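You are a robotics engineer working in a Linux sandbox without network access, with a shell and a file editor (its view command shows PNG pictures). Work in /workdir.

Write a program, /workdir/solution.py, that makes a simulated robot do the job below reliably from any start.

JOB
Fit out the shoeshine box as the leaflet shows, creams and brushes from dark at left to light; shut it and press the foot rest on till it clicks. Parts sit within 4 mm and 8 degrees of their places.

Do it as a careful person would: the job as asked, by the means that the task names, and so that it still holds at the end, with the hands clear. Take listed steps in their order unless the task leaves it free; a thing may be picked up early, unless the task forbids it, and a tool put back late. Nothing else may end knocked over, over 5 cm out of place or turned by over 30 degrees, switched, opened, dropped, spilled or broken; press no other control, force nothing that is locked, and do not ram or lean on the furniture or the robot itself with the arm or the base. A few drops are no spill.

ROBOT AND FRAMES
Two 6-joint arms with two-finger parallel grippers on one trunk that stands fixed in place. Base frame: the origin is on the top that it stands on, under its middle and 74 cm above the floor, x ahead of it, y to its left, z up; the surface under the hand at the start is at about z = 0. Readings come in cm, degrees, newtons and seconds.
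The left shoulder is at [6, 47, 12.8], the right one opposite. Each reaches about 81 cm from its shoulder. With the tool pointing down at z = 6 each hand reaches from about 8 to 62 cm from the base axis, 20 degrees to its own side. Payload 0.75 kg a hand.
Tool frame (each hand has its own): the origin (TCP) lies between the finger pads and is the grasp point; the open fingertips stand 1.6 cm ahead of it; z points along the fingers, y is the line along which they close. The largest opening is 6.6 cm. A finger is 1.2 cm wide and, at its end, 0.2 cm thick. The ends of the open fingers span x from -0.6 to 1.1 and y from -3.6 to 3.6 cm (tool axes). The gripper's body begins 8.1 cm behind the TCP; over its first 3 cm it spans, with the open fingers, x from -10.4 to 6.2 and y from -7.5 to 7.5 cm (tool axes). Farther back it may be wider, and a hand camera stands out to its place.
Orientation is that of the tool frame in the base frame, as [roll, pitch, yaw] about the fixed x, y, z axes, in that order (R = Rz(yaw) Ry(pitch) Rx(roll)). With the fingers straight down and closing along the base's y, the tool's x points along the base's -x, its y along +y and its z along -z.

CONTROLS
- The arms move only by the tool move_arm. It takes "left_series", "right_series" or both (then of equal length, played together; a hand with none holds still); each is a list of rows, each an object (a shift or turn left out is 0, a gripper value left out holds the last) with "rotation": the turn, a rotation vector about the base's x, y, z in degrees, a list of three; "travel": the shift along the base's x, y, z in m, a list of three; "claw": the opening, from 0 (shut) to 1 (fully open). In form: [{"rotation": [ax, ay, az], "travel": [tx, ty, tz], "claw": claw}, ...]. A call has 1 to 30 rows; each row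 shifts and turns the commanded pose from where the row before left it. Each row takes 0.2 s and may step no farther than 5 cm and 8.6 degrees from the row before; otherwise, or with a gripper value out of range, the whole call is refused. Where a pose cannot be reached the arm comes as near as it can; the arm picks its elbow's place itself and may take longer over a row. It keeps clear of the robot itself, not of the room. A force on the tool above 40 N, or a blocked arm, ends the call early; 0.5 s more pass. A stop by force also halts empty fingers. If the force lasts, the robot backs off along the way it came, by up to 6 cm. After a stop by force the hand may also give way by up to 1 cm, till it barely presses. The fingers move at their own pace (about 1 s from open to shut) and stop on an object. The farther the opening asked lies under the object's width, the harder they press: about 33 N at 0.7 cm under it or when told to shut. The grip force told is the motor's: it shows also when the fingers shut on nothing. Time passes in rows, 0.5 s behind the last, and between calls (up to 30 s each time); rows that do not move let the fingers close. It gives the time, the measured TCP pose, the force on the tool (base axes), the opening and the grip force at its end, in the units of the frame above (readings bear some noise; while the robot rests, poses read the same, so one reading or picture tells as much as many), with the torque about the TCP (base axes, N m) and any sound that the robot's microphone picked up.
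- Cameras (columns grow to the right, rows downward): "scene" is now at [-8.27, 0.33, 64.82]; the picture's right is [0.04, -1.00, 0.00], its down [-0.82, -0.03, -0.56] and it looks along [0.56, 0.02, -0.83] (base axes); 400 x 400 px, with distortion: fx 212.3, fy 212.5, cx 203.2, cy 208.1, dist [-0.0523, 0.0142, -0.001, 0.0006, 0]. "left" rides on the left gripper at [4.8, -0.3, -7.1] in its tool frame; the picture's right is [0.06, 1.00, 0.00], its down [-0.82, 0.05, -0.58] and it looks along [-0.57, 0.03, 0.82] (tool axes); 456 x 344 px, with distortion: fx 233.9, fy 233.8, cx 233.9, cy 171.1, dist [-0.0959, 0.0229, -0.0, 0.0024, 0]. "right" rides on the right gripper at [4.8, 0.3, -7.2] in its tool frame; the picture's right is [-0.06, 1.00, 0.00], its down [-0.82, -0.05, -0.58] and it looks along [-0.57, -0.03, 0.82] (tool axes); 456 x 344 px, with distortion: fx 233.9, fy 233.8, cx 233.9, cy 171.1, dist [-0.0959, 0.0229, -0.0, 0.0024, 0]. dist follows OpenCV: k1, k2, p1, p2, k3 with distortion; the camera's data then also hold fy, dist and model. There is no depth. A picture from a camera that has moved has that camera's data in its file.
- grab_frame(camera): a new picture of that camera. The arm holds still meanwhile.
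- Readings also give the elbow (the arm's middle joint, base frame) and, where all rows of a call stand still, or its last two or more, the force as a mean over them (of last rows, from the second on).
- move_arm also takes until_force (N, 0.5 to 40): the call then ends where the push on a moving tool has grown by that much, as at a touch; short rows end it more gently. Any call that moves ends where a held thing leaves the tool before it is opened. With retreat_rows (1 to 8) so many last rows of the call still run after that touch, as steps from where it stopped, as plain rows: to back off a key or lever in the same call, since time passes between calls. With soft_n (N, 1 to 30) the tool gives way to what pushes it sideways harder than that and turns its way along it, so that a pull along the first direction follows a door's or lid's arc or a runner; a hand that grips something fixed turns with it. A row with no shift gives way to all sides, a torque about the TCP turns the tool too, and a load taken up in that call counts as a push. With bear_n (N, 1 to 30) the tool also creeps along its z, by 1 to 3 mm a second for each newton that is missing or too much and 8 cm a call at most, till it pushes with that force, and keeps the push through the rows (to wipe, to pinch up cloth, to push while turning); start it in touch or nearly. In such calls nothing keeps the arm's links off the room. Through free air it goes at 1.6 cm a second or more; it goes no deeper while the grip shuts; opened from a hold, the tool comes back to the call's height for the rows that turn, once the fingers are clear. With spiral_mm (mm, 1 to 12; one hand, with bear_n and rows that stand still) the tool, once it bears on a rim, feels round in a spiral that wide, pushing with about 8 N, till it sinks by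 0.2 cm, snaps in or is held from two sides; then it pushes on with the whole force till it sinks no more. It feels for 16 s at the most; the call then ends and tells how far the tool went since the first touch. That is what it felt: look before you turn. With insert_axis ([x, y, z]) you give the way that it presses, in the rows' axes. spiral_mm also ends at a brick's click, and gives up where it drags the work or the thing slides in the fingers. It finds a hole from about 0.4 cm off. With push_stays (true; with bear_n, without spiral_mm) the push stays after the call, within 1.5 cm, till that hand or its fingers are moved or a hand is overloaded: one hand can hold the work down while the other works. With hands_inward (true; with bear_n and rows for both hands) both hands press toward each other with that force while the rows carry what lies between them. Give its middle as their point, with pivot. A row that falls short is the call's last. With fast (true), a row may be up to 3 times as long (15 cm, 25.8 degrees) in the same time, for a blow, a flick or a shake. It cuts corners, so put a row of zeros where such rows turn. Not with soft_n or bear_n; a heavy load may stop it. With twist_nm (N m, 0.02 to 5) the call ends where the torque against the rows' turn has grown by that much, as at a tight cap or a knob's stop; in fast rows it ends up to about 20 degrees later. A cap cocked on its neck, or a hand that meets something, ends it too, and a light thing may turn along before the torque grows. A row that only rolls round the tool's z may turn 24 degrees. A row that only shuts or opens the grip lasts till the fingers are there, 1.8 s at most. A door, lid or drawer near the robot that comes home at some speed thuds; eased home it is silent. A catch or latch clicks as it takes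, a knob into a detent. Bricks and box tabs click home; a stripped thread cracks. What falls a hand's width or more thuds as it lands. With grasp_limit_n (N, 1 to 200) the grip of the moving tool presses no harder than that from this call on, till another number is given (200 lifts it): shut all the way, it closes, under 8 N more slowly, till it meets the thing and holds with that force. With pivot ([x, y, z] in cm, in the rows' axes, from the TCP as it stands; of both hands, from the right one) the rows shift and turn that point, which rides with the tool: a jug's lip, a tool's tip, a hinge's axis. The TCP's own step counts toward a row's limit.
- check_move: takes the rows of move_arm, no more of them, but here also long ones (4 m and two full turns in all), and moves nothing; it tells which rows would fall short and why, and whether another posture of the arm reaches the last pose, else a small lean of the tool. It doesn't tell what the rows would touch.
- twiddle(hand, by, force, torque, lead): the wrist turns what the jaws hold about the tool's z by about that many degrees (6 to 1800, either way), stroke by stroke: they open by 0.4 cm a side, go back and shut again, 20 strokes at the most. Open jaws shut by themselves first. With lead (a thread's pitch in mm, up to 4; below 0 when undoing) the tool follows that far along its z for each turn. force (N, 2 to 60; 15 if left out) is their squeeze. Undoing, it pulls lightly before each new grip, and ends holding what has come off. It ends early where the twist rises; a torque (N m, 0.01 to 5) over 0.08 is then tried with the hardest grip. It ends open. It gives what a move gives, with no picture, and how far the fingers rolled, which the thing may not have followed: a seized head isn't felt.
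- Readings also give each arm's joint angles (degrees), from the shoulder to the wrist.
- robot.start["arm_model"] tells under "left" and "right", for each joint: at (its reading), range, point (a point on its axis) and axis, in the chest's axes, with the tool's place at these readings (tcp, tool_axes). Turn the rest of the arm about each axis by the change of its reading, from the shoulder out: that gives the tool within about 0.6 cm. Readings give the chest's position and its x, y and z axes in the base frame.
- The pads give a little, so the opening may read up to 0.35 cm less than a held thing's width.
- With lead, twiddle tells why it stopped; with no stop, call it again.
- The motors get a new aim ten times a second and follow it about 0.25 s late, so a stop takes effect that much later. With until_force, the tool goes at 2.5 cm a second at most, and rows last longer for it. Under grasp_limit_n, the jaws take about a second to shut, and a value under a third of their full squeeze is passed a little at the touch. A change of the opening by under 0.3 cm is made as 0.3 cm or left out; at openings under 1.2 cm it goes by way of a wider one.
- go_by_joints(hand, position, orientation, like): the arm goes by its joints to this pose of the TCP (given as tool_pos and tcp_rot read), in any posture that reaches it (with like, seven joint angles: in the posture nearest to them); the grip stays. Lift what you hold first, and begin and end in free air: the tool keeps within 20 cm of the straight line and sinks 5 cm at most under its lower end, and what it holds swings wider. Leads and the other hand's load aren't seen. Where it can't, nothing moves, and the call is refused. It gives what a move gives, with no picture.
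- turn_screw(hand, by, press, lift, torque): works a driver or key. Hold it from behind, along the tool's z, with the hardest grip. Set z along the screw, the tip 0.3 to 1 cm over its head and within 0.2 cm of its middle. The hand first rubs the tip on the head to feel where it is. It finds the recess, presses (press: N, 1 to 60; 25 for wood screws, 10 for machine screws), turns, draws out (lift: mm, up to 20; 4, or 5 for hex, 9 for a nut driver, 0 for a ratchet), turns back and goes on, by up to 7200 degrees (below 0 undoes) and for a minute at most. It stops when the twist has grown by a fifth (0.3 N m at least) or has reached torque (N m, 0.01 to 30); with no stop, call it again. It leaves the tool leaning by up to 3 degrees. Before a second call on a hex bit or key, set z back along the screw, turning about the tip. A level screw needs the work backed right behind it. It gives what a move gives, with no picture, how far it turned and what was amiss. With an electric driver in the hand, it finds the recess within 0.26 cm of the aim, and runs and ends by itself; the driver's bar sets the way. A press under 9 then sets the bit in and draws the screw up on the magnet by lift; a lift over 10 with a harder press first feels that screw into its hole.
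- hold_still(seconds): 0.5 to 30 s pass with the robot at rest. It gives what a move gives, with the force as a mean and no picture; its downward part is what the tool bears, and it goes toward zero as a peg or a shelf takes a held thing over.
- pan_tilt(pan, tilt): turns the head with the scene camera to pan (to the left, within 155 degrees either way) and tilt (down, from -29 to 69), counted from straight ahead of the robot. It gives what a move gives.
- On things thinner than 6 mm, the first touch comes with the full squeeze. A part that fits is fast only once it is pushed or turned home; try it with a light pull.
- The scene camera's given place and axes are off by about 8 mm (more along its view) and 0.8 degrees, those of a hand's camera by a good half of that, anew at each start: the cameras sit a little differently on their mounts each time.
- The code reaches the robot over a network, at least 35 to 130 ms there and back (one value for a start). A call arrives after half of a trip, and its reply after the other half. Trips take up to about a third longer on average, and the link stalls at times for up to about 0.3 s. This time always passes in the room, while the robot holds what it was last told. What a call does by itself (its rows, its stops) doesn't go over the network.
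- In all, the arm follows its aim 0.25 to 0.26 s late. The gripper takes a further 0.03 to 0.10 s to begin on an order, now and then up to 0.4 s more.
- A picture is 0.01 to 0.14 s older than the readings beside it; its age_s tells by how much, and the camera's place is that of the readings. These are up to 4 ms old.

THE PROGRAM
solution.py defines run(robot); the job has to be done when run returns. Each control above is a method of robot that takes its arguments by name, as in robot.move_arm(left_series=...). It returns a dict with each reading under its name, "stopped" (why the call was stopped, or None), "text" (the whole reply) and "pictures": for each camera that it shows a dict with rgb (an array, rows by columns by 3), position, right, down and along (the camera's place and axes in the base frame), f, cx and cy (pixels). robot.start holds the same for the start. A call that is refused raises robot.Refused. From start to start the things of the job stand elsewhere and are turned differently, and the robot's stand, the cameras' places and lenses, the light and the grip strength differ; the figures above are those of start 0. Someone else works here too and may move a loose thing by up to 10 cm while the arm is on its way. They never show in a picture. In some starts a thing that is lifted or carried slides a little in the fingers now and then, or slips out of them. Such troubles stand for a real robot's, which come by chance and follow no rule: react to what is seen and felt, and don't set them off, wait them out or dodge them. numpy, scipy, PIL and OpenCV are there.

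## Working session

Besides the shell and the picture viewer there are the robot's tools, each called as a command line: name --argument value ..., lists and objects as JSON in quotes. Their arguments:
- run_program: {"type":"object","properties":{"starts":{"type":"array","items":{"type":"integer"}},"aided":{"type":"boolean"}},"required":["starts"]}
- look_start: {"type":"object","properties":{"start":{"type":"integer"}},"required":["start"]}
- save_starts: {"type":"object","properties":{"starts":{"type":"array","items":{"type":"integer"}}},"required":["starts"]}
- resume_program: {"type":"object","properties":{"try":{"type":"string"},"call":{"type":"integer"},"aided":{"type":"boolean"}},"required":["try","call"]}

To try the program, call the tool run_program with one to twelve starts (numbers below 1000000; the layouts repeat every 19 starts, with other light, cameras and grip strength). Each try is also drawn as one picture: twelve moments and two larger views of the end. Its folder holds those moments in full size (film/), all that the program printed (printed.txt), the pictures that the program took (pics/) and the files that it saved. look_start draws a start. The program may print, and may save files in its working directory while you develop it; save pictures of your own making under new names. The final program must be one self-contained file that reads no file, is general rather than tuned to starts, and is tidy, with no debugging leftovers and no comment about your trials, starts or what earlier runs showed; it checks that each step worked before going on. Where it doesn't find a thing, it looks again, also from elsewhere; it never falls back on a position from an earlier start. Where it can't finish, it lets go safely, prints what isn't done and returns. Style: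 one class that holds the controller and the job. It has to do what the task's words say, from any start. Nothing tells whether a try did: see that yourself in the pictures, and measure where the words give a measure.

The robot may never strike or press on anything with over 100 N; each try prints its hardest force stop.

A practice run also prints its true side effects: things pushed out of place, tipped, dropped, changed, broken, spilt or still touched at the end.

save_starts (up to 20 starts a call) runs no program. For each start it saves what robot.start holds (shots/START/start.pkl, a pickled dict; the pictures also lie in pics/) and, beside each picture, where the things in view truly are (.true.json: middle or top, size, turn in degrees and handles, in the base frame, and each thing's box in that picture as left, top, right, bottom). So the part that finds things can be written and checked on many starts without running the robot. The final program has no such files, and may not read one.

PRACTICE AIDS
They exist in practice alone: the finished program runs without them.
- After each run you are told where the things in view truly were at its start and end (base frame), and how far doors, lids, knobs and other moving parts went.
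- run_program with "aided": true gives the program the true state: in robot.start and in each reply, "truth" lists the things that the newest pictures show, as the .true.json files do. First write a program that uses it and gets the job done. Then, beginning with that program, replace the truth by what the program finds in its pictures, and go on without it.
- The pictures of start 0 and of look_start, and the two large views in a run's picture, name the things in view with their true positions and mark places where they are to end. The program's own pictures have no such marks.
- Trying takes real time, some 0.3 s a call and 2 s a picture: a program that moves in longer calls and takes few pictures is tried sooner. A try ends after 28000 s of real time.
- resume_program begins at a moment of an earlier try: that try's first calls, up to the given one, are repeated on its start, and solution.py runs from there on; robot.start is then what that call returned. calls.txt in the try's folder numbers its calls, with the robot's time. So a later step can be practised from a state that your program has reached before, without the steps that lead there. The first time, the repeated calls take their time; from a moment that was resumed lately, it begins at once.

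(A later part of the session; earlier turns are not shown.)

```bash
cd /workdir && cat src/a_geo.py src/b_model.py
```

```text
"""Fit out the shoeshine box with two arms.

Lengths are in cm and angles in degrees; poses are 4 x 4 matrices. One Kalman
filter holds the poses of all things and the errors of the arms and cameras.
It is fed by fitting the edges of small solid models to the pictures. Grasps,
hand-overs and paths are searched against the same models.
"""
from collections import Counter
from functools import lru_cache
from types import SimpleNamespace

import cv2
import numpy as np
from scipy.linalg import block_diag
from scipy.spatial import ConvexHull
from scipy.spatial.transform import Rotation

HANDS = ("left", "right")
OTHER = {"left": "right", "right": "left"}
X, Y, Z = np.eye(3)


# ---------------------------------------------------------------- geometry

def pose(rotation=np.eye(3), position=(0, 0, 0)):
    rotation, position = np.asarray(rotation, float), np.asarray(position, float)
    T = np.zeros(np.broadcast_shapes(rotation.shape[:-2], position.shape[:-1]) + (4, 4))
    T[..., :3, :3], T[..., :3, 3], T[..., 3, 3] = rotation, position, 1
    return T


def turn(axis, degrees):
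    """Rotation matrices about the coordinate axis 0, 1 or 2."""
    angle = np.radians(degrees)
    R = np.zeros(np.shape(angle) + (3, 3))
    i, j = (axis + 1) % 3, (axis + 2) % 3
    R[..., axis, axis] = 1
    R[..., i, i] = R[..., j, j] = np.cos(angle)
    R[..., j, i], R[..., i, j] = np.sin(angle), -np.sin(angle)
    return R


def at(x=0.0, y=0.0, z=0.0, yaw=0.0):
    return pose(turn(2, yaw), (x, y, z))


def inv(T):
    R = np.swapaxes(T[..., :3, :3], -1, -2)
    return pose(R, -(R @ T[..., :3, 3:])[..., 0])


def apply(T, points):
    return points @ np.swapaxes(T[..., :3, :3], -1, -2) + T[..., None, :3, 3]


def shifted(T, step):
    return pose(position=step) @ T


def motion(v):
    """The pose of a small motion: a shift and a rotation vector."""
    return pose(Rotation.from_rotvec(v[3:], degrees=True).as_matrix(), v[:3])


def twist(T):
    return np.r_[T[:3, 3], Rotation.from_matrix(T[:3, :3]).as_rotvec(degrees=True)]


def adjoint(T):
    """Carries small motions from the frame T to the frame that T is given in."""
    R, A = T[:3, :3], np.zeros((6, 6))
    A[:3, :3] = A[3:, 3:] = R
    A[:3, 3:] = np.radians(np.cross(T[:3, 3], R.T).T)
    return A


def spread(doubt, frame=at()):
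    """The covariance of small motions whose parts are independent in the given frame."""
    root = adjoint(frame) * np.array(doubt)
    return root @ root.T


def unit(v):
    return v / np.maximum(norm(v), 1e-9)[..., None]


def norm(v):
    return np.linalg.norm(v, axis=-1)


def angle_between(a, b):
    return np.degrees(np.arccos(np.clip((unit(a) * unit(b)).sum(-1), -1, 1)))


# -------------------------------------------------------------- kinematics

CRANK = 11.23  # the elbow sits this far ahead of the upper arm's beam


def arm_geometry(model, chest):
    """Link lengths and joint ranges; the listed third joint does not move."""
    points, moving = np.array(model["point"]), [0, 1, 3, 4, 5, 6]
    return SimpleNamespace(
        shoulder=points[1] + chest, upper=norm(points[3] - points[1]),
        fore=norm(points[5] - points[3]), hand=norm(model["tcp"] - points[5]),
        low=np.array(model["range"])[moving, 0], high=np.array(model["range"])[moving, 1])


def links(arm, q):
    """Poses of the upper arm, the forearm and the tool for joint angles q."""
    R1 = turn(2, q[..., 0]) @ turn(1, q[..., 1])
    R2 = R1 @ turn(1, q[..., 2] - 90)
    R3 = R2 @ turn(0, q[..., 3]) @ turn(1, q[..., 4]) @ turn(0, q[..., 5]) @ turn(1, 90)
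    elbow = arm.shoulder + arm.upper * R1 @ turn(1, CRANK)[:, 2]
    tip = elbow + arm.fore * R2[..., 0] + arm.hand * R3[..., 2]
    return pose(R1, arm.shoulder), pose(R2, elbow), pose(R3, tip)


def solve(arm, T):
    """Joint angles for tool poses, with the elbow up and the wrist bent down."""
    wrist = T[..., :3, 3] - arm.hand * T[..., :3, 2] - arm.shoulder
    azimuth = np.degrees(np.arctan2(wrist[..., 1], wrist[..., 0]))
    cosine = (norm(wrist) ** 2 - arm.upper ** 2 - arm.fore ** 2) / (2 * arm.upper * arm.fore)
    bend = np.arccos(np.clip(cosine, -1, 1))
    slope = (np.arctan2(norm(wrist[..., :2]), wrist[..., 2])
             - np.arctan2(arm.fore * np.sin(bend), arm.upper + arm.fore * np.cos(bend)))
    shoulder, elbow = np.degrees(slope) - CRANK, np.degrees(bend) + CRANK
    forearm = turn(2, azimuth) @ turn(1, shoulder + elbow - 90)
    M = np.swapaxes(forearm, -1, -2) @ T[..., :3, :3] @ turn(1, -90)
    hand = (np.arctan2(M[..., 1, 0], -M[..., 2, 0]), np.arccos(np.clip(M[..., 0, 0], -1, 1)),
            np.arctan2(M[..., 0, 1], M[..., 0, 2]))
    return np.stack([azimuth, shoulder, elbow, *np.degrees(hand)], -1)


# ------------------------------------------------------------ solid models

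(BLUE, TABLE, WOOD, PALE, BLACK, BROWN, WHITE, CREAM, GREY, RED, ORANGE, BRASS,
 CARD, ROBOT) = range(14)
UNKNOWN = -1
BOARD_TOP = 0.9


def solid(corners, colour, form="hull", step=0.4):
    """A convex body: its planes, and samples of its edges with both face normals."""
    corners = np.array(corners, float)
    hull = ConvexHull(corners)
    planes, face = np.unique(np.round(hull.equations, 5) + 0.0, axis=0, return_inverse=True)
    normals, samples = planes[face.ravel(), :3], []
    for i, (triangle, neighbours) in enumerate(zip(hull.simplices, hull.neighbors)):
        for k, j in enumerate(neighbours):
            if j > i and normals[i] @ normals[j] < 0.9999:
                a, b = corners[np.delete(triangle, k)]
                count = max(1, round(norm(b - a) / step))
                samples += [(a + (b - a) * (n + 0.5) / count, unit(b - a), normals[i], normals[j])
                            for n in range(count)]
    low, high = corners.min(0), corners.max(0)
    return SimpleNamespace(planes=planes, samples=np.array(samples), colour=colour, form=form,
                           triangles=corners[hull.simplices], normals=normals,
                           centre=(low + high) / 2, half=(high - low) / 2,
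                           radius=norm(corners - (low + high) / 2).max())


def span(a):
    return (-a, a) if np.isscalar(a) else a


def spots(xs, ys, zs):
    return [(x, y, z) for x in xs for y in ys for z in zs]


def block(x, y, z, colour, step=0.4):
    return solid(spots(span(x), span(y), span(z)), colour, "block", step)


def drum(radius, z, colour, x=0.0, y=0.0, bevel=0.0):
    rings = [(radius, z[0]), (radius, z[1] - bevel), (radius - bevel, z[1])]
    corners = [(x + r * np.cos(a), y + r * np.sin(a), h)
               for a in np.radians(range(0, 360, 15)) for r, h in rings]
    return solid(corners, colour, "drum")


def shape(solids, painted=()):
    """A rigid body of several solids; painted ones are seen but have no bulk."""
    low = np.min([s.centre - s.half for s in solids], 0)
    high = np.max([s.centre + s.half for s in solids], 0)
    seen = [*solids, *painted]
    return SimpleNamespace(solids=solids, seen=seen, samples=np.vstack([s.samples for s in seen]),
                           corners=np.unique(np.vstack([s.triangles for s in solids]).reshape(-1, 3), axis=0),
                           centre=(low + high) / 2, half=(high - low) / 2)


def ribs(x, y, z, along):
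    """The two ribs of a groove for a divider that runs along x or y."""
    sides = (np.array([-0.85, -0.35]), np.array([0.35, 0.85]))
    if along == "x":
        return [block(x, y + side, z, PALE) for side in sides]
    return [block(x + side, y, z, PALE) for side in sides]


def box_shape():
    z, rib = (0.8, 7.4), (0.8, 4.8)
    return shape(
        [block(8.4, 12.9, (0, 0.8), WOOD), block((-8.4, -7.5), 12.9, z, WOOD),
         block((7.5, 8.4), 12.9, z, WOOD), block(7.5, (-12.9, -12), z, WOOD),
         block(7.5, (12, 12.9), z, WOOD), block(2.8, (-15.9, -12.9), (0, 4), WOOD),
         block(5.5, (12.9, 16.5), (0, 3), WOOD),
         *ribs(0, (-12, -11.3), rib, "y"), *ribs(0, (11.3, 12), rib, "y"),
         *ribs((6.8, 7.5), 0, rib, "x"), *ribs((-7.5, -6.8), 4, rib, "x"),
         *ribs((-7.5, -6.8), -4, rib, "x")],
        [block(1.6, (-15.15, -14.55), (3.9, 4.01), BLACK),
         *(drum(0.65, (2.9, 3.01), BLACK, x, 14.9) for x in (-3.2, 3.2))])


def jar_shape(colour):
    return shape([drum(2.27, (0, 0.9), colour), drum(2.27, (0.9, 3.0), PALE),
                  drum(2.27, (3.0, 3.7), colour), drum(2.35, (3.7, 5.2), colour, bevel=0.1)])


def brush_shape(colour, bristles):
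    bulges = 0.45 * unit(np.array(spots(*[(-1, 0, 1)] * 3)))
    back = (np.array(spots((-1.55, 1.55), (-4.55, 4.55), (2.22, 2.95)))[:, None] + bulges).reshape(-1, 3)
    return shape([solid(back, colour, "block"), block(1.63, 4.7, (0, 1.77), bristles)])


def foot_shape():
    outline = ((1.2, -5.65), (1.76, -5.1), (2.55, 2.4), (1.94, 4.56), (0.63, 5.65))
    plate = [(s * x, y, z) for s in (-1, 1) for x, y in outline for z in (1.6, 2.1)]
    return shape([block(2, (-3.6, 3.35), (0, 1.6), GREY), solid(plate, GREY),
                  block(1.9, (-2.25, -1.75), (2.1, 2.7), GREY)])


def horn_shape():
    outline = ((1.5, 0), (1.5, 2.9), (0.89, 9.9), (0.38, 10.5))
    return shape([solid([(s * x, y, z) for s in (-1, 1) for y in (-0.2, 0.2)
                         for x, z in outline], RED)])


def leaflet_shape():
    sheet = apply(pose(turn(1, -28), (8.7, 0, 0.2)),
                  np.array([(x, y, z) for x in span(0.2) for y in span(21) for z in (0, 29.7)]))
    struts = [[(x, y + d, z) for x, z in ((8.5, 0.3), (-7.5, 0.3), (-1.8, 19.5)) for d in (-0.15, 0.15)]
              for y in (-12.5, 12.5)]
    return shape([solid(sheet, CARD, "slab", step=1), block(9.65, 21, (0, 0.3), CARD, step=1),
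                  *(solid(strut, CARD, step=1) for strut in struts)])


def divider_stand(at_y):
    return shape([block(x, (y - 0.5, y + 0.5), (0, 1.1), PALE)
                  for x in ((-1.02, -0.35), (0.35, 1.02)) for y in (-at_y, at_y)])


SHAPES = {
    "table": shape([block((-12, 69), 72, (-3, 0), TABLE, step=50)]),
    "board": shape([block(16.5, 42.15, (0, BOARD_TOP), BLUE, step=1)]),
    "leaflet": leaflet_shape(),
    "box": box_shape(),
    "lid": shape([block(8.4, 12.9, (0.55, 1.25), WOOD), block(7.4, 11.9, (0, 0.55), WOOD),
                  block(2, 3.45, (1.25, 4.45), WOOD),
                  *(drum(0.37, (4.45, 5.5), BRASS, 0, y, 0.1) for y in (-2, 2))]),
    "long divider": shape([block(0.3, 11.9, (0, 4), PALE), *ribs((0.3, 1), 0, (0, 3.9), "x"),
                           *ribs((-1, -0.3), 4, (0, 3.9), "x"),
                           *ribs((-1, -0.3), -4, (0, 3.9), "x")]),
    "short divider": shape([block(0.3, 3.5, (0, 4), PALE)]),
    "black cream": jar_shape(BLACK),
    "brown cream": jar_shape(BROWN),
    "white cream": jar_shape(WHITE),
    "black brush": brush_shape(BLACK, BLACK),
    "cream brush": brush_shape(CREAM, PALE),
    "foot rest": foot_shape(),
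    "dauber": shape([drum(0.58, (0, 6.2), ORANGE), drum(1.25, (6.2, 7.55), ORANGE),
                     drum(1.18, (7.55, 9.1), GREY, bevel=0.25)]),
    "shoe horn": horn_shape(),
}
STANDS = {
    "long divider": divider_stand(9.5),
    "short divider": divider_stand(2.5),
    "dauber": shape([drum(1.3, (0, 2), PALE)]),
    "shoe horn": shape([block(2.3, 1, (0, 2.1), PALE)]),
}
# Room that is left alone: over the board while things on it are unknown, and the table beside it.
OVER_BOARD = shape([block(16.5, 42.15, (0, 11.5), UNKNOWN, step=50)])
BESIDE_BOARD = shape([block(25, y, (0, 7), UNKNOWN, step=50) for y in ((-80, -49), (49, 80))])

# Sections of a finger: z, the range in x, and the range in y from its tip's pad outward.
FINGER = np.array([(1.6, -0.11, 0.89, 0.0, 0.15), (-4.4, -2.3, 2.1, 0.62, 2.75),
                   (-8.1, -2.3, 2.1, 0.3, 2.2)])
PINCH = np.array([0.35, 0, 1.1])  # the middle of the fingers' hold, in the tool frame
TIP = np.array([0.39, 0, 1.6])
WIDEST = 6.61
PALM = (((-2, 2), (-7.5, 7.5), (-10.3, -8.1)), ((-10.4, -2), (-2.4, 2.4), (-13, -8.3)),
        ((2, 6.2), (-1.6, 1.6), (-11, -8.3)), ((-3, 3), (-3, 3), (-22, -10.3)))
UPPER_ARM = (((-2.3, 2.3), (-3, 3), (5, 32.3)), ((1, 8.2), (-5, 5), (27.7, 32.3)))
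FOREARM = (((0, 30), (-2.7, 2.7), (-2.5, 2.5)), ((-1.5, 7), (-5.2, 5.2), (-1.6, 1.6)))


@lru_cache(maxsize=256)
def fingers_shape(width, grown=0.0, sections=3):
    """The fingers at an opening, in the tool frame."""
    sections = FINGER[:sections] + grown * np.array([1, -1, 1, -1, 1])
    fingers = [solid([(x, side * (width / 2 + y), z) for z, *s in sections for x in s[:2] for y in s[2:]],
                     ROBOT, step=0.25) for side in (-1, 1)]
    knuckles = [block((0, 2.75), side * (width / 2 + np.array([1, 4.5])), (-7, -4.05), ROBOT) for side in (-1, 1)]
    return shape(fingers, knuckles if grown else ())


@lru_cache(maxsize=16)
def link_shape(blocks, grown=0.0):
    return shape([block(*(np.add(side, (-grown, grown)) for side in sides), ROBOT, step=50)
                  for sides in blocks])


def filling(blocks):
    """Balls (x, y, z, radius) that fill some blocks, with small ones along their edges."""
    balls = []
    for sides in blocks:
        low, high = np.array(sides, float).T
        radius = (high - low).min() / 2
        axes = [np.linspace(a + radius, b - radius, max(2, int((b - a) / radius / 1.3 + 0.3)))
                if b - a > 2.6 * radius else [(a + b) / 2] for a, b in zip(low, high)]
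        balls += [(*centre, 1.1 * radius) for centre in spots(*axes)]
        core = block(*np.add(sides, (0.6, -0.6)), ROBOT, step=3)
        balls += [(*centre, 0.8) for centre in core.samples[:, 0]]
    return np.array(balls)


def finger_filling():
    """Balls along the finger on the +y side, its pad at y = 0."""
    balls = []
    for z in (1.5, 1.1, 0.6, 0.1, -0.5, -1.1, -1.8, -2.6, -3.5, -4.4, -5.6, -7):
        x0, x1, y0, y1 = (np.interp(-z, -FINGER[:, 0], column) for column in FINGER[:, 1:].T)
        radius = (y1 - y0) / 2
        balls += [(x, y0 + radius, z, radius) for x in np.linspace(x0 + radius, x1 - radius, 3)]
        balls += [(x, y1 - 0.08, z, 0.08) for x in (x0 + 0.08, x1 - 0.08)]
    return np.array(balls)


FINGER_BALLS, PALM_BALLS = finger_filling(), filling(PALM)
UPPER_BALLS, FORE_BALLS = filling(UPPER_ARM), filling(FOREARM)


def finger_balls(width):
    """The balls of both fingers, one set for each opening given."""
    finger = FINGER_BALLS + np.asarray(width)[..., None, None] * (0, 0.5, 0, 0)
    return np.concatenate([finger, finger * (1, -1, 1, 1)], -2)


def distance(body, points):
    """Signed distance of points from a solid; for a hull, a lower bound of it."""
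    if body.form in ("hull", "slab"):
        d = points @ body.planes[:, :3].T + body.planes[:, 3]
    else:
        d = np.abs(points - body.centre) - body.half
    if body.form == "hull":
        return d.max(-1)
    if body.form == "drum":
        d = np.c_[norm(points[:, :2] - body.centre[:2]) - body.half[0], d[:, 2]]
    return norm(np.maximum(d, 0)) + np.minimum(d.max(-1), 0)


def clearance(obstacles, poses, balls, limit):
    """For each pose, the room (up to limit) between its balls and a list of (shape, pose)."""
    centres = apply(poses, balls[..., :3])
    points = centres.reshape(-1, 3)
    radii = np.broadcast_to(balls[..., 3], centres.shape[:-1]).ravel()
    room = np.full(len(points), float(limit))
    columns, reach = np.ascontiguousarray(points.T), radii + limit
    for body, T in obstacles:
        centre, half = apply(T, body.centre)[0], np.abs(T[:3, :3]) @ body.half
        near = np.nonzero(np.abs(columns[2] - centre[2]) < half[2] + reach)[0]
        for k in (1, 0):
            near = near[np.abs(columns[k, near] - centre[k]) < half[k] + reach[near]]
        local, size, far = (points[near] - T[:3, 3]) @ T[:3, :3], radii[near], reach[near]
        for part in body.solids if len(near) else ():
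            k = part.half.argmin()
            close = np.nonzero(np.abs(local[:, k] - part.centre[k]) < part.half[k] + far)[0]
            gap = distance(part, local[close]) - size[close]
            room[near[close]] = np.minimum(room[near[close]], gap)
    return room.reshape(centres.shape[:-1]).min(-1)
```

```bash
cd /workdir && cat src/c_vision.py src/d_find.py
```

```text
# ------------------------------------------------------------------ vision

# Log colours are handled as brightness and two opponent hues.
OPPONENT = np.array([(1 / 3, 1 / 3, 1 / 3), (0.9, 0, -0.9), (-0.6, 1.2, -0.6)], np.float32).T
DARK_OFFSET = 14
NEAR = 19  # pixels to a cm from which on a thing counts as near
GLOSS = 1.0  # how much brighter a black face may look where it mirrors a light
# For each colour: the mean of these three, their spread, and how the first hue changes
# with the brightness. The last row is for UNKNOWN.
COLOURS = np.array([
    (4.71, -0.26, 0.02, 0.25, 0.06, 0.025, -0.02),
    (5.13, 0.38, 0.11, 0.31, 0.11, 0.04, -0.35),
    (4.34, 0.66, -0.02, 0.47, 0.16, 0.04, -0.28),
    (4.70, 0.50, 0.12, 0.52, 0.10, 0.035, -0.28),
    (4.00, 0.09, 0.01, 0.52, 0.09, 0.03, -0.03),
    (4.70, 0.66, -0.05, 0.39, 0.14, 0.07, -0.55),
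    (5.40, 0.02, 0.02, 0.22, 0.06, 0.025, -0.22),
    (5.33, 0.12, 0.05, 0.20, 0.06, 0.025, -0.43),
    (3.80, 0.06, 0.01, 0.46, 0.08, 0.025, -0.05),
    (4.19, 1.20, -0.60, 0.30, 0.20, 0.12, -0.15),
    (4.60, 0.79, 0.13, 0.35, 0.10, 0.04, -0.20),
    (4.10, 1.20, 0.40, 0.50, 0.30, 0.22, -0.04),
    (5.04, 0.10, 0.03, 0.40, 0.08, 0.03, -0.15),
    (3.67, 0.11, 0.03, 0.60, 0.10, 0.03, -0.02),
    (4.70, 0.25, 0.04, 0.70, 0.40, 0.12, 0.00)], np.float32)


def camera(picture):
    rgb = picture["rgb"].astype(np.float32) + DARK_OFFSET
    grey = rgb.mean(2)
    smooth = (cv2.GaussianBlur(grey, (0, 0), 0.5)[..., None]
              + cv2.GaussianBlur(rgb - grey[..., None], (0, 0), 0.9))
    axes = Rotation.from_matrix(np.c_[picture["right"], picture["down"], picture["along"]])
    return SimpleNamespace(
        image=np.maximum(smooth, 5), size=np.array(grey.shape[::-1]), tint=np.zeros(3),
        focal=np.array([picture["f"], picture.get("fy", picture["f"])]),
        middle=np.array([picture["cx"], picture["cy"]]),
        lens=np.array(picture.get("dist", np.zeros(5)), float),
        given=pose(axes.as_matrix(), picture["position"]))


def halved(cam):
    """The picture at half its resolution, for things so near that the models are too coarse."""
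    image = cv2.resize(cam.image, None, fx=0.5, fy=0.5, interpolation=cv2.INTER_AREA)
    return SimpleNamespace(image=image, size=cam.size // 2, focal=cam.focal / 2, middle=cam.middle / 2 - 0.25,
                           lens=cam.lens)


def distort(cam, m):
    k1, k2, p1, p2, k3 = cam.lens
    x, y = m[..., 0], m[..., 1]
    r2 = np.minimum(x * x + y * y, 4)
    radial = 1 + r2 * (k1 + r2 * (k2 + r2 * k3))
    return np.stack([x * radial + 2 * p1 * x * y + p2 * (r2 + 2 * x * x),
                     y * radial + 2 * p2 * x * y + p1 * (r2 + 2 * y * y)], -1)


def project(cam, points):
    return distort(cam, points[..., :2] / np.maximum(points[..., 2:], 0.5)) * cam.focal + cam.middle


def rays(cam, pixels):
    m = wanted = (pixels - cam.middle) / cam.focal
    for _ in range(5):
        m = m + wanted - distort(cam, m)
    return unit(np.c_[m, np.ones(len(m))])


def in_picture(cam, points, margin=3):
    pixels = project(cam, points)
    return (points[..., 2] > 2) & ((pixels > margin) & (pixels < cam.size - 1 - margin)).all(-1)


def cast(items, directions):
    """Distance, colour and normal where rays first meet a list of (shape, pose)."""
    depth = np.full(len(directions), 1e3)
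    colour, normal = np.full(len(directions), UNKNOWN), np.zeros((len(directions), 3))
    for body, T in items:
        eye, R = inv(T)[:3, 3], T[:3, :3]
        among = rays_near(directions, apply(T, body.centre)[0], norm(body.half))
        local = directions[among] @ R
        for part in body.seen if len(among) else ():
            near = rays_near(local, part.centre - eye, part.radius)
            if not len(near):
                continue
            rate = local[near] @ part.planes[:, :3].T + 1e-12
            t = -(part.planes[:, :3] @ eye + part.planes[:, 3]) / rate
            entries = np.where(rate < 0, t, -1e9)
            first, index = entries.max(1), among[near]
            hit = (first > 0) & (first < np.where(rate > 0, t, 1e9).min(1)) & (first < depth[index])
            index = index[hit]
            depth[index], colour[index] = first[hit], part.colour
            normal[index] = part.planes[entries[hit].argmax(1), :3] @ R.T
    return depth, colour, normal


def rays_near(directions, centre, radius):
    along = directions @ centre
    return np.nonzero((centre @ centre - along ** 2 < radius ** 2) & (along > -radius))[0]


def trace(cam, body, T, others):
    """The edges of a body that should show: points, pixels, normals, colours, Jacobian."""
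    point, direction, face_a, face_b = np.swapaxes(body.samples, 0, 1)
    to_eye = inv(T)[:3, 3] - point
    a, b = (face_a * to_eye).sum(1), (face_b * to_eye).sum(1)
    crease = (a > 0) & (b > 0) & ((face_a * face_b).sum(1) < 0.6)
    keep = ((a * b < 0) | crease) & in_picture(cam, apply(T, point))
    point, direction = point[keep], direction[keep]
    seen = apply(T, point)
    pixel = project(cam, seen)
    rates = np.stack([project(cam, apply(T, point + 0.01 * e)) - pixel for e in np.eye(3)], -1) * 100
    tangent = np.einsum("nij,nj->ni", rates, direction)
    normal = unit(tangent)[:, ::-1] * (-1, 1)
    sides = rays(cam, np.r_[pixel - 0.3 * normal, pixel + 0.3 * normal])
    depth, colour, facing = (v.reshape(2, len(pixel), *v.shape[1:])
                             for v in cast([(body, T), *others], sides))
    shows = ((colour[0] != colour[1]) | ((facing[0] * facing[1]).sum(1) < 0.8)
             | (np.abs(depth[0] - depth[1]) > 0.6))
    keep = (shows & (np.abs(depth.min(0) - norm(seen)) < 0.15 + 0.005 * norm(seen))
            & (norm(tangent) > 0.25 * cam.focal[0] / norm(seen)))
    if body.seen[0].colour != ROBOT:
        keep &= (colour != ROBOT).all(0)
    slope = np.einsum("nij,ni->nj", rates, normal)
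    return SimpleNamespace(pixel=pixel[keep], normal=normal[keep], colour=colour[:, keep],
                           length=norm(tangent[keep]),
                           jacobian=np.c_[slope, np.radians(np.cross(point, slope))][keep])


def contrasts(cam, edges, reach):
    """How strongly the expected change of colour shows at offsets across each edge."""
    offsets = np.arange(-reach - 1, reach + 1.01, 0.5)
    profile = 0
    for aside in (-1.2, 0, 1.2):
        start = edges.pixel + aside * edges.normal[:, ::-1] * (1, -1)
        p = (start[:, None] + offsets[:, None] * edges.normal[:, None]).astype(np.float32)
        profile += cv2.remap(cam.image, p[..., 0], p[..., 1], cv2.INTER_LINEAR,
                             borderMode=cv2.BORDER_REPLICATE) / 3
    profile = (np.log(profile) if reach > 5 else profile / profile.mean(1, keepdims=True)) @ OPPONENT
    change = 0.5 * (profile[:, 4:] - profile[:, :-4]) + profile[:, 3:-1] - profile[:, 1:-3]
    a, b = edges.colour
    expected, size = COLOURS[b, :3] - COLOURS[a, :3], norm(change)
    known = (a != UNKNOWN) & (b != UNKNOWN) & (norm(expected) > 0.3)
    shining = expected + np.outer(1 * (b == BLACK) - (a == BLACK), (GLOSS, 0, 0))
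    match = np.einsum("nok,snk->sno", change, unit(np.array([expected, shining]))).max(0)
    contrast = np.where(known[:, None], 0.8 * np.maximum(match, 0) + 0.2 * size * (match > -0.3 * size), size)
    return offsets[2:-2], contrast, np.where(known, 1.0, 0.6) * np.minimum(edges.length * 0.1, 1)


def saturate(contrast):
    return contrast ** 2 / (contrast ** 2 + 0.04)


def search(J, offsets, contrast, weight, rounds=5, tries=1200):
    """Cross-entropy search for the best fit, with a unit Gaussian prior."""
    gain = saturate(contrast)
    gain = ((gain - 0.7 * gain.mean(1, keepdims=True)) * weight[:, None]).astype(np.float32)
    random, mean, spread = np.random.default_rng(0), np.zeros(6), np.eye(6)
    for _ in range(rounds):
        u = np.r_[[mean], random.multivariate_normal(mean, spread, tries)]
        blur = max(1.0, 0.5 * np.sqrt(((J @ spread) * J).sum(1).mean()))
        index = np.clip(np.round((u @ J.T - offsets[0]) * 2).astype(int), 0, len(offsets) - 1)
        score = cv2.GaussianBlur(gain, (0, 0), blur, sigmaY=0.01)[np.arange(len(J)), index].sum(1)
        best = u[np.argsort(0.15 * (u ** 2).sum(1) - 100 * score / (weight.sum() + 10))[:tries // 25]]
        mean, spread = best.mean(0), 1.3 * np.cov(best.T) + 1e-6 * np.eye(6)
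    return mean


def refine(J, offsets, contrast, weight, u, widths):
    """Robust least squares onto the nearest contrast peaks; gives the data's information."""
    a, b, c = contrast[:, :-2], contrast[:, 1:-1], contrast[:, 2:]
    is_peak = (b > a) & (b >= c)
    order = np.argsort(-b * is_peak, 1)[:, :5]
    place = offsets[1:-1] + 0.25 * (a - c) / np.minimum(a - 2 * b + c, -1e-6) * is_peak
    place, height = (np.take_along_axis(v, order, 1) for v in (place, saturate(b * is_peak)))
    step = np.zeros(6)
    for width in widths:
        share = height * np.exp(-0.5 * ((place - (J @ step)[:, None]) / width) ** 2)
        share *= (weight / (3 * width ** 2) / (share.sum(1) + 0.15))[:, None]
        information = (J.T * share.sum(1)) @ J
        step = np.linalg.solve(information + np.eye(6), J.T @ (share * place).sum(1) - u)
    found = (height * np.exp(-0.5 * (place - (J @ step)[:, None]) ** 2)).max(1)
    return u + step, information, found


def align(cam, body, T, covariance, others):
    """Fit a body, expected at pose T in the camera's frame, to the picture's edges.

    The result's small motion is root @ u, where u has a unit Gaussian prior."""
    values, vectors = np.linalg.eigh(covariance)
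    root, u = vectors * np.sqrt(np.maximum(values, 1e-10)), np.zeros(6)
    edges = trace(cam, body, T, others)
    if len(edges.pixel) < 12:
        return None
    if np.median(edges.length) > NEAR and body.seen[0].colour != ROBOT:
        return align(halved(cam), body, T, covariance, others)
    J = edges.jacobian @ root
    doubt = np.percentile(norm(J), 80)
    if doubt > 1.5:
        u = search(J, *contrasts(cam, edges, int(min(3 * doubt + 4, 40))))
    for reach, widths in ((6, (2.2, 2.2, 1.6, 1.6, 1.2)), (4, (1.5, 1.2, 1, 0.8, 0.8, 0.8)))[int(doubt < 0.7):]:
        if u.any():
            edges = trace(cam, body, T @ motion(root @ u), others)
        if len(edges.pixel) < 12:
            return None
        offsets, contrast, weight = contrasts(cam, edges, reach)
        u, information, edges.found = refine(edges.jacobian @ root, offsets, contrast, weight, u, widths)
    return SimpleNamespace(root=root, u=u, information=information, pose=T @ motion(root @ u),
                           quality=edges.found @ weight / weight.sum(), amount=weight.sum(), edges=edges)


# ---------------------------------------------------------- finding things

def grid(low, high, step):
    return np.stack(np.meshgrid(*(np.arange(a, b, step) for a, b in zip(low, high))), -1).reshape(-1, 2)


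def misfit(cam, pixels, colour):
    """How the colours at some pixels differ from the expected ones, and the usual spread of that."""
    column, row = np.round(pixels).astype(int).T
    error = np.log(cam.image[row, column]) @ OPPONENT - COLOURS[colour, :3]
    error[:, 1] -= COLOURS[colour, 6] * error[:, 0]
    return error - cam.tint, COLOURS[colour, 3:6]


def likelihood(cam, pixels, colour):
    """Log density of the colours at some pixels, with a floor for whatever is not modelled."""
    error, usual = misfit(cam, pixels, colour)
    return np.log(np.exp(-0.5 * ((error / usual) ** 2).sum(-1)) / usual.prod(-1) + 12)


def balance(cam, items):
    """Estimate the picture's exposure and colour cast from the things that are known."""
    pixels = grid((4, 4), cam.size - 4, 8)
    colour = cast(items, rays(cam, pixels))[1]
    known = (colour != UNKNOWN) & (colour != ROBOT)
    for slack in (3, 2, 1.5, 1):
        error, usual = misfit(cam, pixels[known], colour[known])
        weight = np.exp(-0.5 * ((error / usual / slack) ** 2).sum(1))[:, None] / usual ** 2
        prior = 30 / np.array([0.25, 0.07, 0.02]) ** 2
        cam.tint = cam.tint + ((weight * error).sum(0) - prior * cam.tint) / (weight.sum(0) + prior)


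def evidence(cam, body, T, others):
    """Compare the picture with and without a body.

    Gives the mean gain in log likelihood, the number of pixels, and the share of it that shows."""
    points = apply(T, body.corners)
    pixels = np.clip(project(cam, points), 0, cam.size - 1)
    low, high = pixels.min(0), pixels.max(0)
    step = max(1, round(np.sqrt(np.prod(high - low) / 1200)))
    pixels = grid(np.ceil(low), high, step)
    directions = rays(cam, pixels)
    depth, colour, _ = cast([(body, T)], directions)
    pixels, directions, depth, colour = (v[colour != UNKNOWN] for v in (pixels, directions, depth, colour))
    behind, other, _ = cast(others, directions)
    shows = depth < behind + 0.05
    gain = likelihood(cam, pixels[shows], colour[shows]) - likelihood(cam, pixels[shows], other[shows])
    inside = in_picture(cam, apply(T, body.samples[::3, 0]), 0).mean()
    return SimpleNamespace(gain=gain.sum() / (len(gain) + 1), pixels=len(gain) * step ** 2,
                           share=inside * len(gain) / (len(shows) + 1))


def surprises(cam, items):
    """For every second pixel: how much better each colour explains it than the known things do."""
    pixels = grid((0, 0), cam.size, 2)
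    directions = rays(cam, pixels)
    depth, colour, _ = cast(items, directions)
    gains = np.array([likelihood(cam, pixels, each) for each in range(ROBOT)]) - likelihood(cam, pixels, colour)
    return SimpleNamespace(directions=directions, depth=depth, gains=gains * (colour != ROBOT), colour=colour)


def skin(body, random, count=500):
    """Evenly spread points on a body's surface, with their normals and colours."""
    triangles, normals = (np.vstack([getattr(s, key) for s in body.solids]) for key in ("triangles", "normals"))
    colours = np.concatenate([[s.colour] * len(s.normals) for s in body.solids])
    areas = norm(np.cross(triangles[:, 1] - triangles[:, 0], triangles[:, 2] - triangles[:, 0]))
    k = random.choice(len(areas), count, p=areas / areas.sum())
    points = np.einsum("nk,nkj->nj", random.dirichlet((1, 1, 1), count), triangles[k])
    bare = np.min([distance(s, points + 0.05 * normals[k]) for s in body.solids], 0) > 0
    return SimpleNamespace(points=points[bare], normals=normals[k][bare], colours=colours[k][bare])


def colour_scores(cam, surprise, surface, poses, count):
    """How much of the picture a body would explain at each of many poses in the camera's frame."""
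    points = apply(poses, surface.points[:count])
    ranges = norm(points)
    facing = -(surface.normals[:count] @ np.swapaxes(poses[:, :3, :3], 1, 2) * points).sum(-1) / ranges
    cells = np.round(project(cam, points) / 2).astype(int)
    size = (cam.size + 1) // 2
    inside = ((cells >= 0) & (cells < size)).all(-1) & (points[..., 2] > 2)
    cells = (cells[..., 1] * size[0] + cells[..., 0]) * inside
    shows = inside & (ranges < surprise.depth[cells] + 0.8) & (facing > 0)
    return (surprise.gains[surface.colours[:count], cells] * shows * facing / ranges ** 2).mean(1)


def candidates(cam, view, surprise, body, rests, ground, count=3):
    """The likeliest poses of a body that lies in one of some attitudes, turned about z, on the ground."""
    random, W, eye = np.random.default_rng(0), inv(view), view[:3, 3]
    surface, size = skin(body, random), norm(body.half)
    directions = surprise.directions @ view[:3, :3].T
    floors = ground(eye + surprise.depth[:, None] * directions, 6)
    weights = np.maximum(surprise.gains - 1, 0)[surface.colours[:30]].mean(0) * np.isfinite(floors) + 1e-12
    seeds = random.choice(len(weights), 5000, p=weights / weights.sum())
    poses = pose(turn(2, random.uniform(0, 360, len(seeds)))) @ random.choice(rests, len(seeds))
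    anchors = apply(poses, random.choice(surface.points, (len(seeds), 1)))[:, 0]
    reach = (anchors[:, 2] + np.maximum(floors[seeds], 0) - eye[2]) / np.minimum(directions[seeds, 2], -0.05)
    poses = shifted(poses, (eye + reach[:, None] * directions[seeds] - anchors) * (1, 1, 0))
    for stride, samples, kept in ((0.16, 60, 40), (0.09, 100, 24), (0.05, 150, 12), (0.025, 250, 6), (0, 400, count)):
        centres = apply(poses, body.centre[None])[:, 0]
        floors = ground(centres, 0)
        laid = shifted(poses, np.maximum(floors, 0)[:, None] * Z)
        costs = np.where(np.isfinite(floors), -colour_scores(cam, surprise, surface, W @ laid, samples), np.inf)
        marks = np.c_[centres, 0.3 * np.abs(poses[:, :3, :3] @ body.half)]
        best = spaced(marks, np.where(costs < 0, costs, np.inf), kept, 0.3 * size)
        if not stride or not len(best):
            return laid[best]
        steps = random.normal(size=(30, len(best), 3)) * stride * (np.arange(30) > 0)[:, None, None]
        poses = slid(body, poses[best], steps * (size, size, 80)).reshape(-1, 4, 4)


@lru_cache(maxsize=None)
def rests_of(kind):
    """The poses in which a part can lie on the plane z = 0; half of them are upright."""
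    body = SHAPES[kind]
    planes = np.unique(np.round(ConvexHull(body.corners).equations, 3) + 0.0, axis=0)
    gaps = planes[:, :3] @ body.centre + planes[:, 3]
    feet = body.centre - gaps[:, None] * planes[:, :3]
    outside = (feet @ planes[:, :3].T + planes[:, 3] + 0.01 > 0).sum(1) > 1
    rests = [pose(Rotation.align_vectors(-Z, plane[:3])[0].as_matrix(), -plane[3] * Z) for plane in planes[~outside]]
    return np.array(rests + [at()] * len(rests))


def slid(body, T, steps):
    """Poses of a body after shifts along x and y and turns about the vertical through its middle."""
    centre = apply(T, body.centre[None])[..., 0, :]
    return shifted(pose(turn(2, steps[..., 2])) @ shifted(T, -centre), centre + steps * (1, 1, 0))


def polish(view, surprise, body, T):
    """Slide a body to where its outline covers most of what is unexplained."""
    W, size = inv(view), norm(body.half)
    cells = rays_near(surprise.directions, apply(W @ T, body.centre)[0], 1.3 * size)
    cells = np.random.default_rng(0).permutation(cells)[:5000]

    def covered(place):
        depth, colour, _ = cast([(body, W @ place)], surprise.directions[cells])
        return surprise.gains[colour, cells] @ ((colour != UNKNOWN) & (depth < surprise.depth[cells] + 0.5))

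    best, stride = covered(T), 0.1
    for _ in range(20):
        trials = slid(body, T, np.r_[np.eye(3), -np.eye(3)] * stride * (size, size, 60))
        scores = [covered(trial) for trial in trials]
        if max(scores) > best:
            best, T = max(scores), trials[np.argmax(scores)]
        elif stride < 0.03:
            break
        else:
            stride /= 2
    return T


def spaced(marks, costs, count, apart):
    """The indices of some cheap choices whose marks lie apart."""
    costs, chosen = costs.copy(), []
    while len(chosen) < count and np.isfinite(costs.min()):
        chosen.append(costs.argmin())
        costs[norm(marks - marks[chosen[-1]]) < apart] = np.inf
    return np.array(chosen, int)


def lying(body, T, doubt):
    """The covariance of a body's pose from its doubt along and about the base's axes."""
    return spread(doubt, inv(T) @ at(*apply(T, body.centre)[0]))


def judge(cam, view, body, rest, others):
    """Fit a body near a pose in the base frame, and rate the fit by its edges and its colours."""
    slack = 0.3 + 0.03 * norm(body.half)
    fit = align(cam, body, inv(view) @ rest, lying(body, rest, (slack, slack, 0.3, 1.2, 1.2, 4)), others)
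    if fit:
        fit.rest, fit.seen = rest, evidence(cam, body, fit.pose, others)
        fit.score = fit.quality ** 2 * np.clip(fit.seen.gain + 0.5, 0, 4) * np.sqrt(fit.seen.pixels)
    return fit


def find(cam, view, surprise, body, rests, ground, others):
    """The best fit of a body that rests somewhere in a picture, tried both ways round."""
    fits, size = [], norm(body.half)
    for rank, T in enumerate(candidates(cam, view, surprise, body, rests, ground)):
        for turned in slid(body, T, np.outer((0, 180), Z)):
            rest = polish(view, surprise, body, turned) if size > 20 or not rank else turned
            fits.append(judge(cam, view, body, rest, others))
    return max(filter(None, fits), key=lambda fit: fit.score, default=None)


def convincing(fit, kind, strictness=1.0):
    least = 0.33 if kind == "leaflet" else 0.3 + 0.1 * strictness
    return (bool(fit) and fit.quality > least and fit.seen.gain > 0.3 and fit.seen.share > 0.55
            and fit.score > 20 * strictness)
```

```bash
cd /workdir && cat src/e_plan.py
```

```text
# ---------------------------------------------------------------- planning

def handling(turns, pinches, gate=0.0, entries=((0, 0),), drops=(0.1,), tilts=((0, 0),)):
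    """How a kind of part is handled.

    turns: in how many ways, about its z, it looks the same.
    pinches: (closing axis, width, cost, points) of the places where it can be held.
    gate: the height over its seat at which it enters a groove or hole.
    entries: ways to pass the box's rim with room to spare, as a shift away from the wall and a turn.
    drops, tilts: the heights and the tilts (axis, degrees) at which it may be let go."""
    releases = [(pose(turn(axis, tilt), (0, 0, drop + 2 * np.radians(abs(tilt)))),
                 drop * (0.3 if gate else 1) + 0.04 * abs(tilt))
                for drop in drops for axis, tilt in tilts]
    return SimpleNamespace(turns=pose(turn(2, np.arange(turns) * 360 / turns)), pinches=pinches,
                           gate=gate, entries=entries, releases=releases)


def edgewise(ys):
    """Pinches for a divider that lies on its side."""
    return (2, 4, FALLEN, spots((-0.55, 0.55), ys, [2]))


FALLEN = 3.0  # the cost of a pinch that is meant for a part that has fallen over
JAR = handling(24, [(0, 4.7, 0.1, [(0, 0, 4.3)]), (0, 4.54, 0, [(0, 0, 2.4)]), (0, 4.54, FALLEN, [(0, 0, 0.9)])],
               drops=(0.1, 0.5))
BRUSH = handling(2, [(0, 4, 0, spots([0], (-3.6, -2.4, -1.2, 0, 1.2, 2.4, 3.6), [2.7])),
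                     (2, 3.4, FALLEN, spots([0], (-3, 0, 3), [1.7]))],
                 drops=(0.1, 0.5, 0.9), tilts=[(1, tilt) for tilt in (0, -3, 3, -6, 6, -9, 9)])
HANDLING = {
    "long divider": handling(1, [(0, 0.6, 0, spots([0], (-10.5, -9, -7.5, -6.5, 6.5, 7.5, 9, 10.5), (2, 2.8))),
                                 (2, 4, FALLEN, spots([0], (-10, -6.5, -2, 2, 6.5, 10), [2]))],
                             gate=4.1, entries=((0, -15), (0, 15)), drops=(0.1, 1.5)),
    "short divider": handling(2, [(0, 0.6, 0, spots([0], (-2.6, -1.3, 0, 1.3, 2.6), (2, 2.8))), edgewise((-2, 0, 2))],
                              gate=4.1, entries=((0.7, 0),), drops=(0.1, 1.5)),
    "black cream": JAR, "brown cream": JAR, "white cream": JAR,
    "black brush": BRUSH, "cream brush": BRUSH,
    "lid": handling(2, [(0, 4, 0, spots([0], (-1, 0, 1), [2.8]))], gate=0.55, drops=(0,)),
    "foot rest": handling(1, [(0, 4, 0, spots([0], (-2.6, -1.8), [1.1])), (0, 5, 0.5, spots([0], (1.4, 2.2), [1.5])),
                              (2, 2.1, FALLEN, spots([0], (0, 2), [1.05]))], gate=1.05, drops=(0.3,)),
    "dauber": handling(24, [(0, 2.5, 0, [(0, 0, 6.9)]), (0, 1.16, 0.5, [(0, 0, 4)])],
                       gate=2.5, drops=(0.1, 1)),
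    "shoe horn": handling(2, [(1, 0.4, 0, spots([0], [0], (3.5, 5, 6.5, 8, 9.2))),
                              (0, 3, FALLEN, spots([0], (-0.65, 0.65), [2]))], gate=3.5, drops=(0.1, 1.5)),
}
# The leaflet's steps: the part, what it sits on, and its place there.
STEPS = (
    ("long divider", "box", at(0, 0, 0.8)),
    ("short divider", "box", at(-3.9, -4, 0.8, 90)),
    ("short divider", "box", at(-3.9, 4, 0.8, 90)),
    ("short divider", "box", at(3.9, 0, 0.8, 90)),
    ("black cream", "box", at(-3.9, -8.1, 0.8)),
    ("brown cream", "box", at(-3.9, 0, 0.8)),
    ("white cream", "box", at(-3.9, 8.1, 0.8)),
    ("black brush", "box", at(3.9, -6.15, 0.8)),
    ("cream brush", "box", at(3.9, 6.15, 0.8)),
    ("lid", "box", at(0, 0, 6.85)),
    ("foot rest", "lid", at(0, 0, 4.45)),
    ("dauber", "box", at(-3.2, 14.9, 0.5)),
    ("dauber", "box", at(3.2, 14.9, 0.5)),
    ("shoe horn", "box", at(0, -14.85, 0.5)),
)
LID_STEP = [kind for kind, _, _ in STEPS].index("lid")
LARGE = ("board", "leaflet", "box", "lid")
WANTED = Counter(["board", "leaflet", "box"] + [kind for kind, _, _ in STEPS])

LOWEST = np.array([-170, -60, 27, -168, 12, -168])
HIGHEST = np.array([170, 67, 150, 168, 108, 168])
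EASY = np.array([10, 6, 14, 15, 15, 15])  # a joint this far inside its range costs nothing
LEVERS = np.array([1, 1, 0.8, 0.35, 0.35, 0.25])  # cm that the hand moves for a degree
ARM_ROOM, PALM_ROOM = (1.0, 3.0), (0.7, 2.2)  # the least room, and ample room
STANDOFF = 6.0
HANDOVER_COST = 2.5
SKEW_COST = 0.2


def strain(room, least, ample):
    """Nothing with ample room, 1 with the least that is allowed, infinite below that."""
    return np.where(room < least, np.inf, (np.maximum(ample - room, 0) / (ample - least)) ** 2)


def posture_cost(q):
    return strain(np.minimum(q - LOWEST, HIGHEST - q), 0, EASY).sum(-1)


def arm_clearance(obstacles, upper, fore):
    return np.minimum(clearance(obstacles, upper, UPPER_BALLS, ARM_ROOM[1]),
                      clearance(obstacles, fore, FORE_BALLS, ARM_ROOM[1]))


def reach_cost(arm, stations, width, obstacles, finger_room):
    """The cost of the worst of some tool poses, for many such sets (the first index is the station's)."""
    q = solve(arm, np.array(stations))
    leaps = np.abs(np.diff(q, axis=0)).max((0, 2), initial=0) > 45
    costs = posture_cost(q) + np.where(leaps, np.inf, 0)
    width = np.broadcast_to(width, q.shape[1])
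    for angles, cost in zip(q, costs):
        for check in (
                lambda k: strain(arm_clearance(obstacles, *links(arm, angles[k])[:2]), *ARM_ROOM),
                lambda k: strain(clearance(obstacles, links(arm, angles[k])[2], PALM_BALLS, PALM_ROOM[1]), *PALM_ROOM),
                lambda k: strain(clearance(obstacles, links(arm, angles[k])[2], finger_balls(width[k]),
                                           finger_room[1]), *finger_room)):
            left = np.isfinite(costs).all(0)
            cost[left] += check(left)
    return costs.max(0)


@lru_cache(maxsize=None)
def grasps(kind):
    """Tool poses in the part's frame that hold it, with their widths and costs."""
    poses, widths, costs, body = [], [], [], SHAPES[kind]
    for axis, width, cost, points in HANDLING[kind].pinches:
        facing = np.roll(np.eye(3), axis - 1, 0) @ turn(1, np.arange(0, 360, 10))
        for point in points:
            for flip in (0, 180):
                poses += list(pose(facing @ turn(2, flip), point) @ at(*-PINCH))
                widths += [width] * len(facing)
                costs += [cost + 0.08 * norm(point - body.centre)] * len(facing)
    poses, widths, costs, itself = np.array(poses), np.array(widths), np.array(costs), [(body, at())]
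    keep = ((clearance(itself, poses, finger_balls(widths + 0.7), 1) > 0.25)
            & (clearance(itself, poses, PALM_BALLS, 2) > 1))
    return SimpleNamespace(poses=poses[keep], widths=widths[keep], costs=costs[keep])


@lru_cache(maxsize=None)
def all_grasps(kind):
    """The same for each of the turns in which the part looks alike."""
    table, turns = grasps(kind), HANDLING[kind].turns
    return SimpleNamespace(poses=(turns[:, None] @ table.poses).reshape(-1, 4, 4),
                           widths=np.tile(table.widths, len(turns)), costs=np.tile(table.costs, len(turns)))


def varied(poses, costs, count, apart=2.5):
    """The indices of some cheap tool poses that differ from each other."""
    return spaced(apply(poses, np.array([PINCH, PINCH, PINCH, (2, 0, -6)])).reshape(-1, 12), costs, count, apart)


def backed(T, length):
    return T @ at(z=-length)


def picking_cost(arm, tools, widths, obstacles, rise):
    """For each tool pose, the least cost of picking there, and the pose, a little askew if need be."""
    best, where = np.full(len(tools), np.inf), tools.copy()
    pinches = apply(tools, PINCH[None])[:, 0]
    for skew in (0, -5, 5, -10, 10):
        T = shifted(at(yaw=skew) @ shifted(tools, -pinches), pinches)
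        stations = [T, backed(T, STANDOFF / 2), backed(T, STANDOFF), shifted(T, rise * Z)]
        cost = SKEW_COST * abs(skew) + reach_cost(arm, stations, widths + 0.6, obstacles, (0.15, 0.9))
        better = cost < best
        best[better], where[better] = cost[better], T[better]
    return best, where


def placing_cost(arm, kind, seat, rise, grips, widths, obstacles):
    """For each grip, the least cost of putting the part on its seat, and the pose to let go in."""
    turns = HANDLING[kind].turns
    best, where = np.full(len(grips), np.inf), np.zeros((len(grips), 4, 4))
    for release, extra in HANDLING[kind].releases:
        tools = ((release @ turns)[:, None] @ grips).reshape(-1, 4, 4)
        stations = [seat @ shifted(tools, height * Z) for height in np.array([0, 0.4, 1]) * (rise - release[2, 3])]
        cost = extra + reach_cost(arm, stations, np.tile(widths + 0.4, len(turns)), obstacles, (0.05, 0.6))
        cost = cost.reshape(len(turns), -1) + (0.3 * np.arange(2)[:, None] if len(turns) == 2 else 0)
        better = cost.min(0) < best
        best[better], where[better] = cost.min(0)[better], (release @ turns)[cost.argmin(0)][better]
    return best, where


def sharing_cost(grip, width, others, widths):
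    """The cost of a second hand taking hold beside a first that then draws back."""
    first = [(body, backed(grip, back)) for back in (0, STANDOFF)
             for body in (fingers_shape(round(width + 1, 1)), link_shape(PALM))]
    cost = np.zeros(len(others))
    for back in (0, STANDOFF):
        left = np.isfinite(cost)
        cost[left] += strain(clearance(first, backed(others[left], back), PALM_BALLS, 3.5), 1.5, 3.5)
        left = np.isfinite(cost)
        cost[left] += strain(clearance(first, backed(others[left], back), finger_balls(widths[left] + 1.2), 1.5), 0.5, 1.5)
    return cost


@lru_cache(maxsize=None)
def sharing_row(kind, k):
    """For each grasp of a kind, the cost of sharing the part with grasp k."""
    table, every = grasps(kind), all_grasps(kind)
    costs = sharing_cost(table.poses[k], table.widths[k], every.poses, every.widths)
    return costs.reshape(-1, len(table.poses)).min(0)


def relay_cost(kind, onward):
    """For each grasp, the cost of handing over to another hand whose grasps cost this much."""
    table = grasps(kind)
    rows = [onward[k] + sharing_row(kind, k) for k in varied(table.poses, onward, 12, 4)]
    return HANDOVER_COST + table.costs + np.min(rows + [np.full(len(onward), np.inf)], 0)


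@lru_cache(maxsize=1)
def attitudes():
    return Rotation.random(1500, random_state=0).as_matrix()


def meeting(giver, grip, taker, other, places, obstacles):
    """The least cost of a hand-over at one of some places, and the part's pose there."""
    parts = pose(attitudes()[:, None], places).reshape(-1, 4, 4) @ at(*-(grip[:3, 3] + other[:3, 3]) / 2)
    sides = ((giver, grip), (taker, other))
    ease = 0.02 * parts[:, 2, 3] + 0.002 * angle_between(parts[:, :3, 2], Z)
    rough = ease + sum(posture_cost(solve(arm, backed(parts @ G, back))) for arm, G in sides for back in (0, STANDOFF))
    few = np.argsort(rough)[:150]
    cost = ease[few] + sum(reach_cost(arm, [parts[few] @ G, backed(parts[few] @ G, STANDOFF)], WIDEST, obstacles, (3, 5))
                           for arm, G in sides)
    return cost.min(), parts[few[cost.argmin()]]


def viewpoints(mount, target, distances, tilts):
    """Tool poses from which the hand's camera has a point in the free part of its picture."""
    toward = turn(2, np.arange(0, 360, 20))[:, None] @ turn(1, 180 - np.array(tilts))
    eyes = pose(toward, target).reshape(-1, 1, 4, 4) @ pose(position=-np.outer(distances, Z))
    return eyes.reshape(-1, 1, 4, 4) @ pose(turn(2, np.arange(0, 360, 20)) @ turn(0, -15)) @ inv(mount)


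def resample(points, lengths, shares):
    along = np.r_[0, np.cumsum(lengths + 1e-9)]
    return np.stack([np.interp(shares * along[-1], along, column) for column in points.T], -1)


def best_route(arm, routes, load, obstacles):
    """Of some routes through joint space with the same ends, the roomiest short one."""
    lengths = norm(np.diff(routes, axis=1) * LEVERS)
    count = int(lengths.sum(1).max() / 2.5) + 8
    q = np.array([resample(route, steps, np.linspace(0, 1, count)) for route, steps in zip(routes, lengths)])
    upper, fore, tool = links(arm, q)
    cost = 0.02 * lengths.sum(1) + np.where((q < LOWEST - 5) | (q > HIGHEST + 2), np.inf, 0).sum((1, 2))
    for room, least, ample in ((arm_clearance(obstacles, upper, fore), 1.2, ARM_ROOM[1]),
                               (clearance(obstacles, tool, PALM_BALLS, 4), 1.5, 4),
                               (clearance(obstacles, tool, load, 4), 1.5, 4)):
        least = min(least, room[0, [0, -1]].min() - 0.2)
        cost += strain(room, least, ample).mean(1) * lengths.sum(1) * 0.5
    return routes[cost.argmin()] if np.isfinite(cost.min()) else None
```

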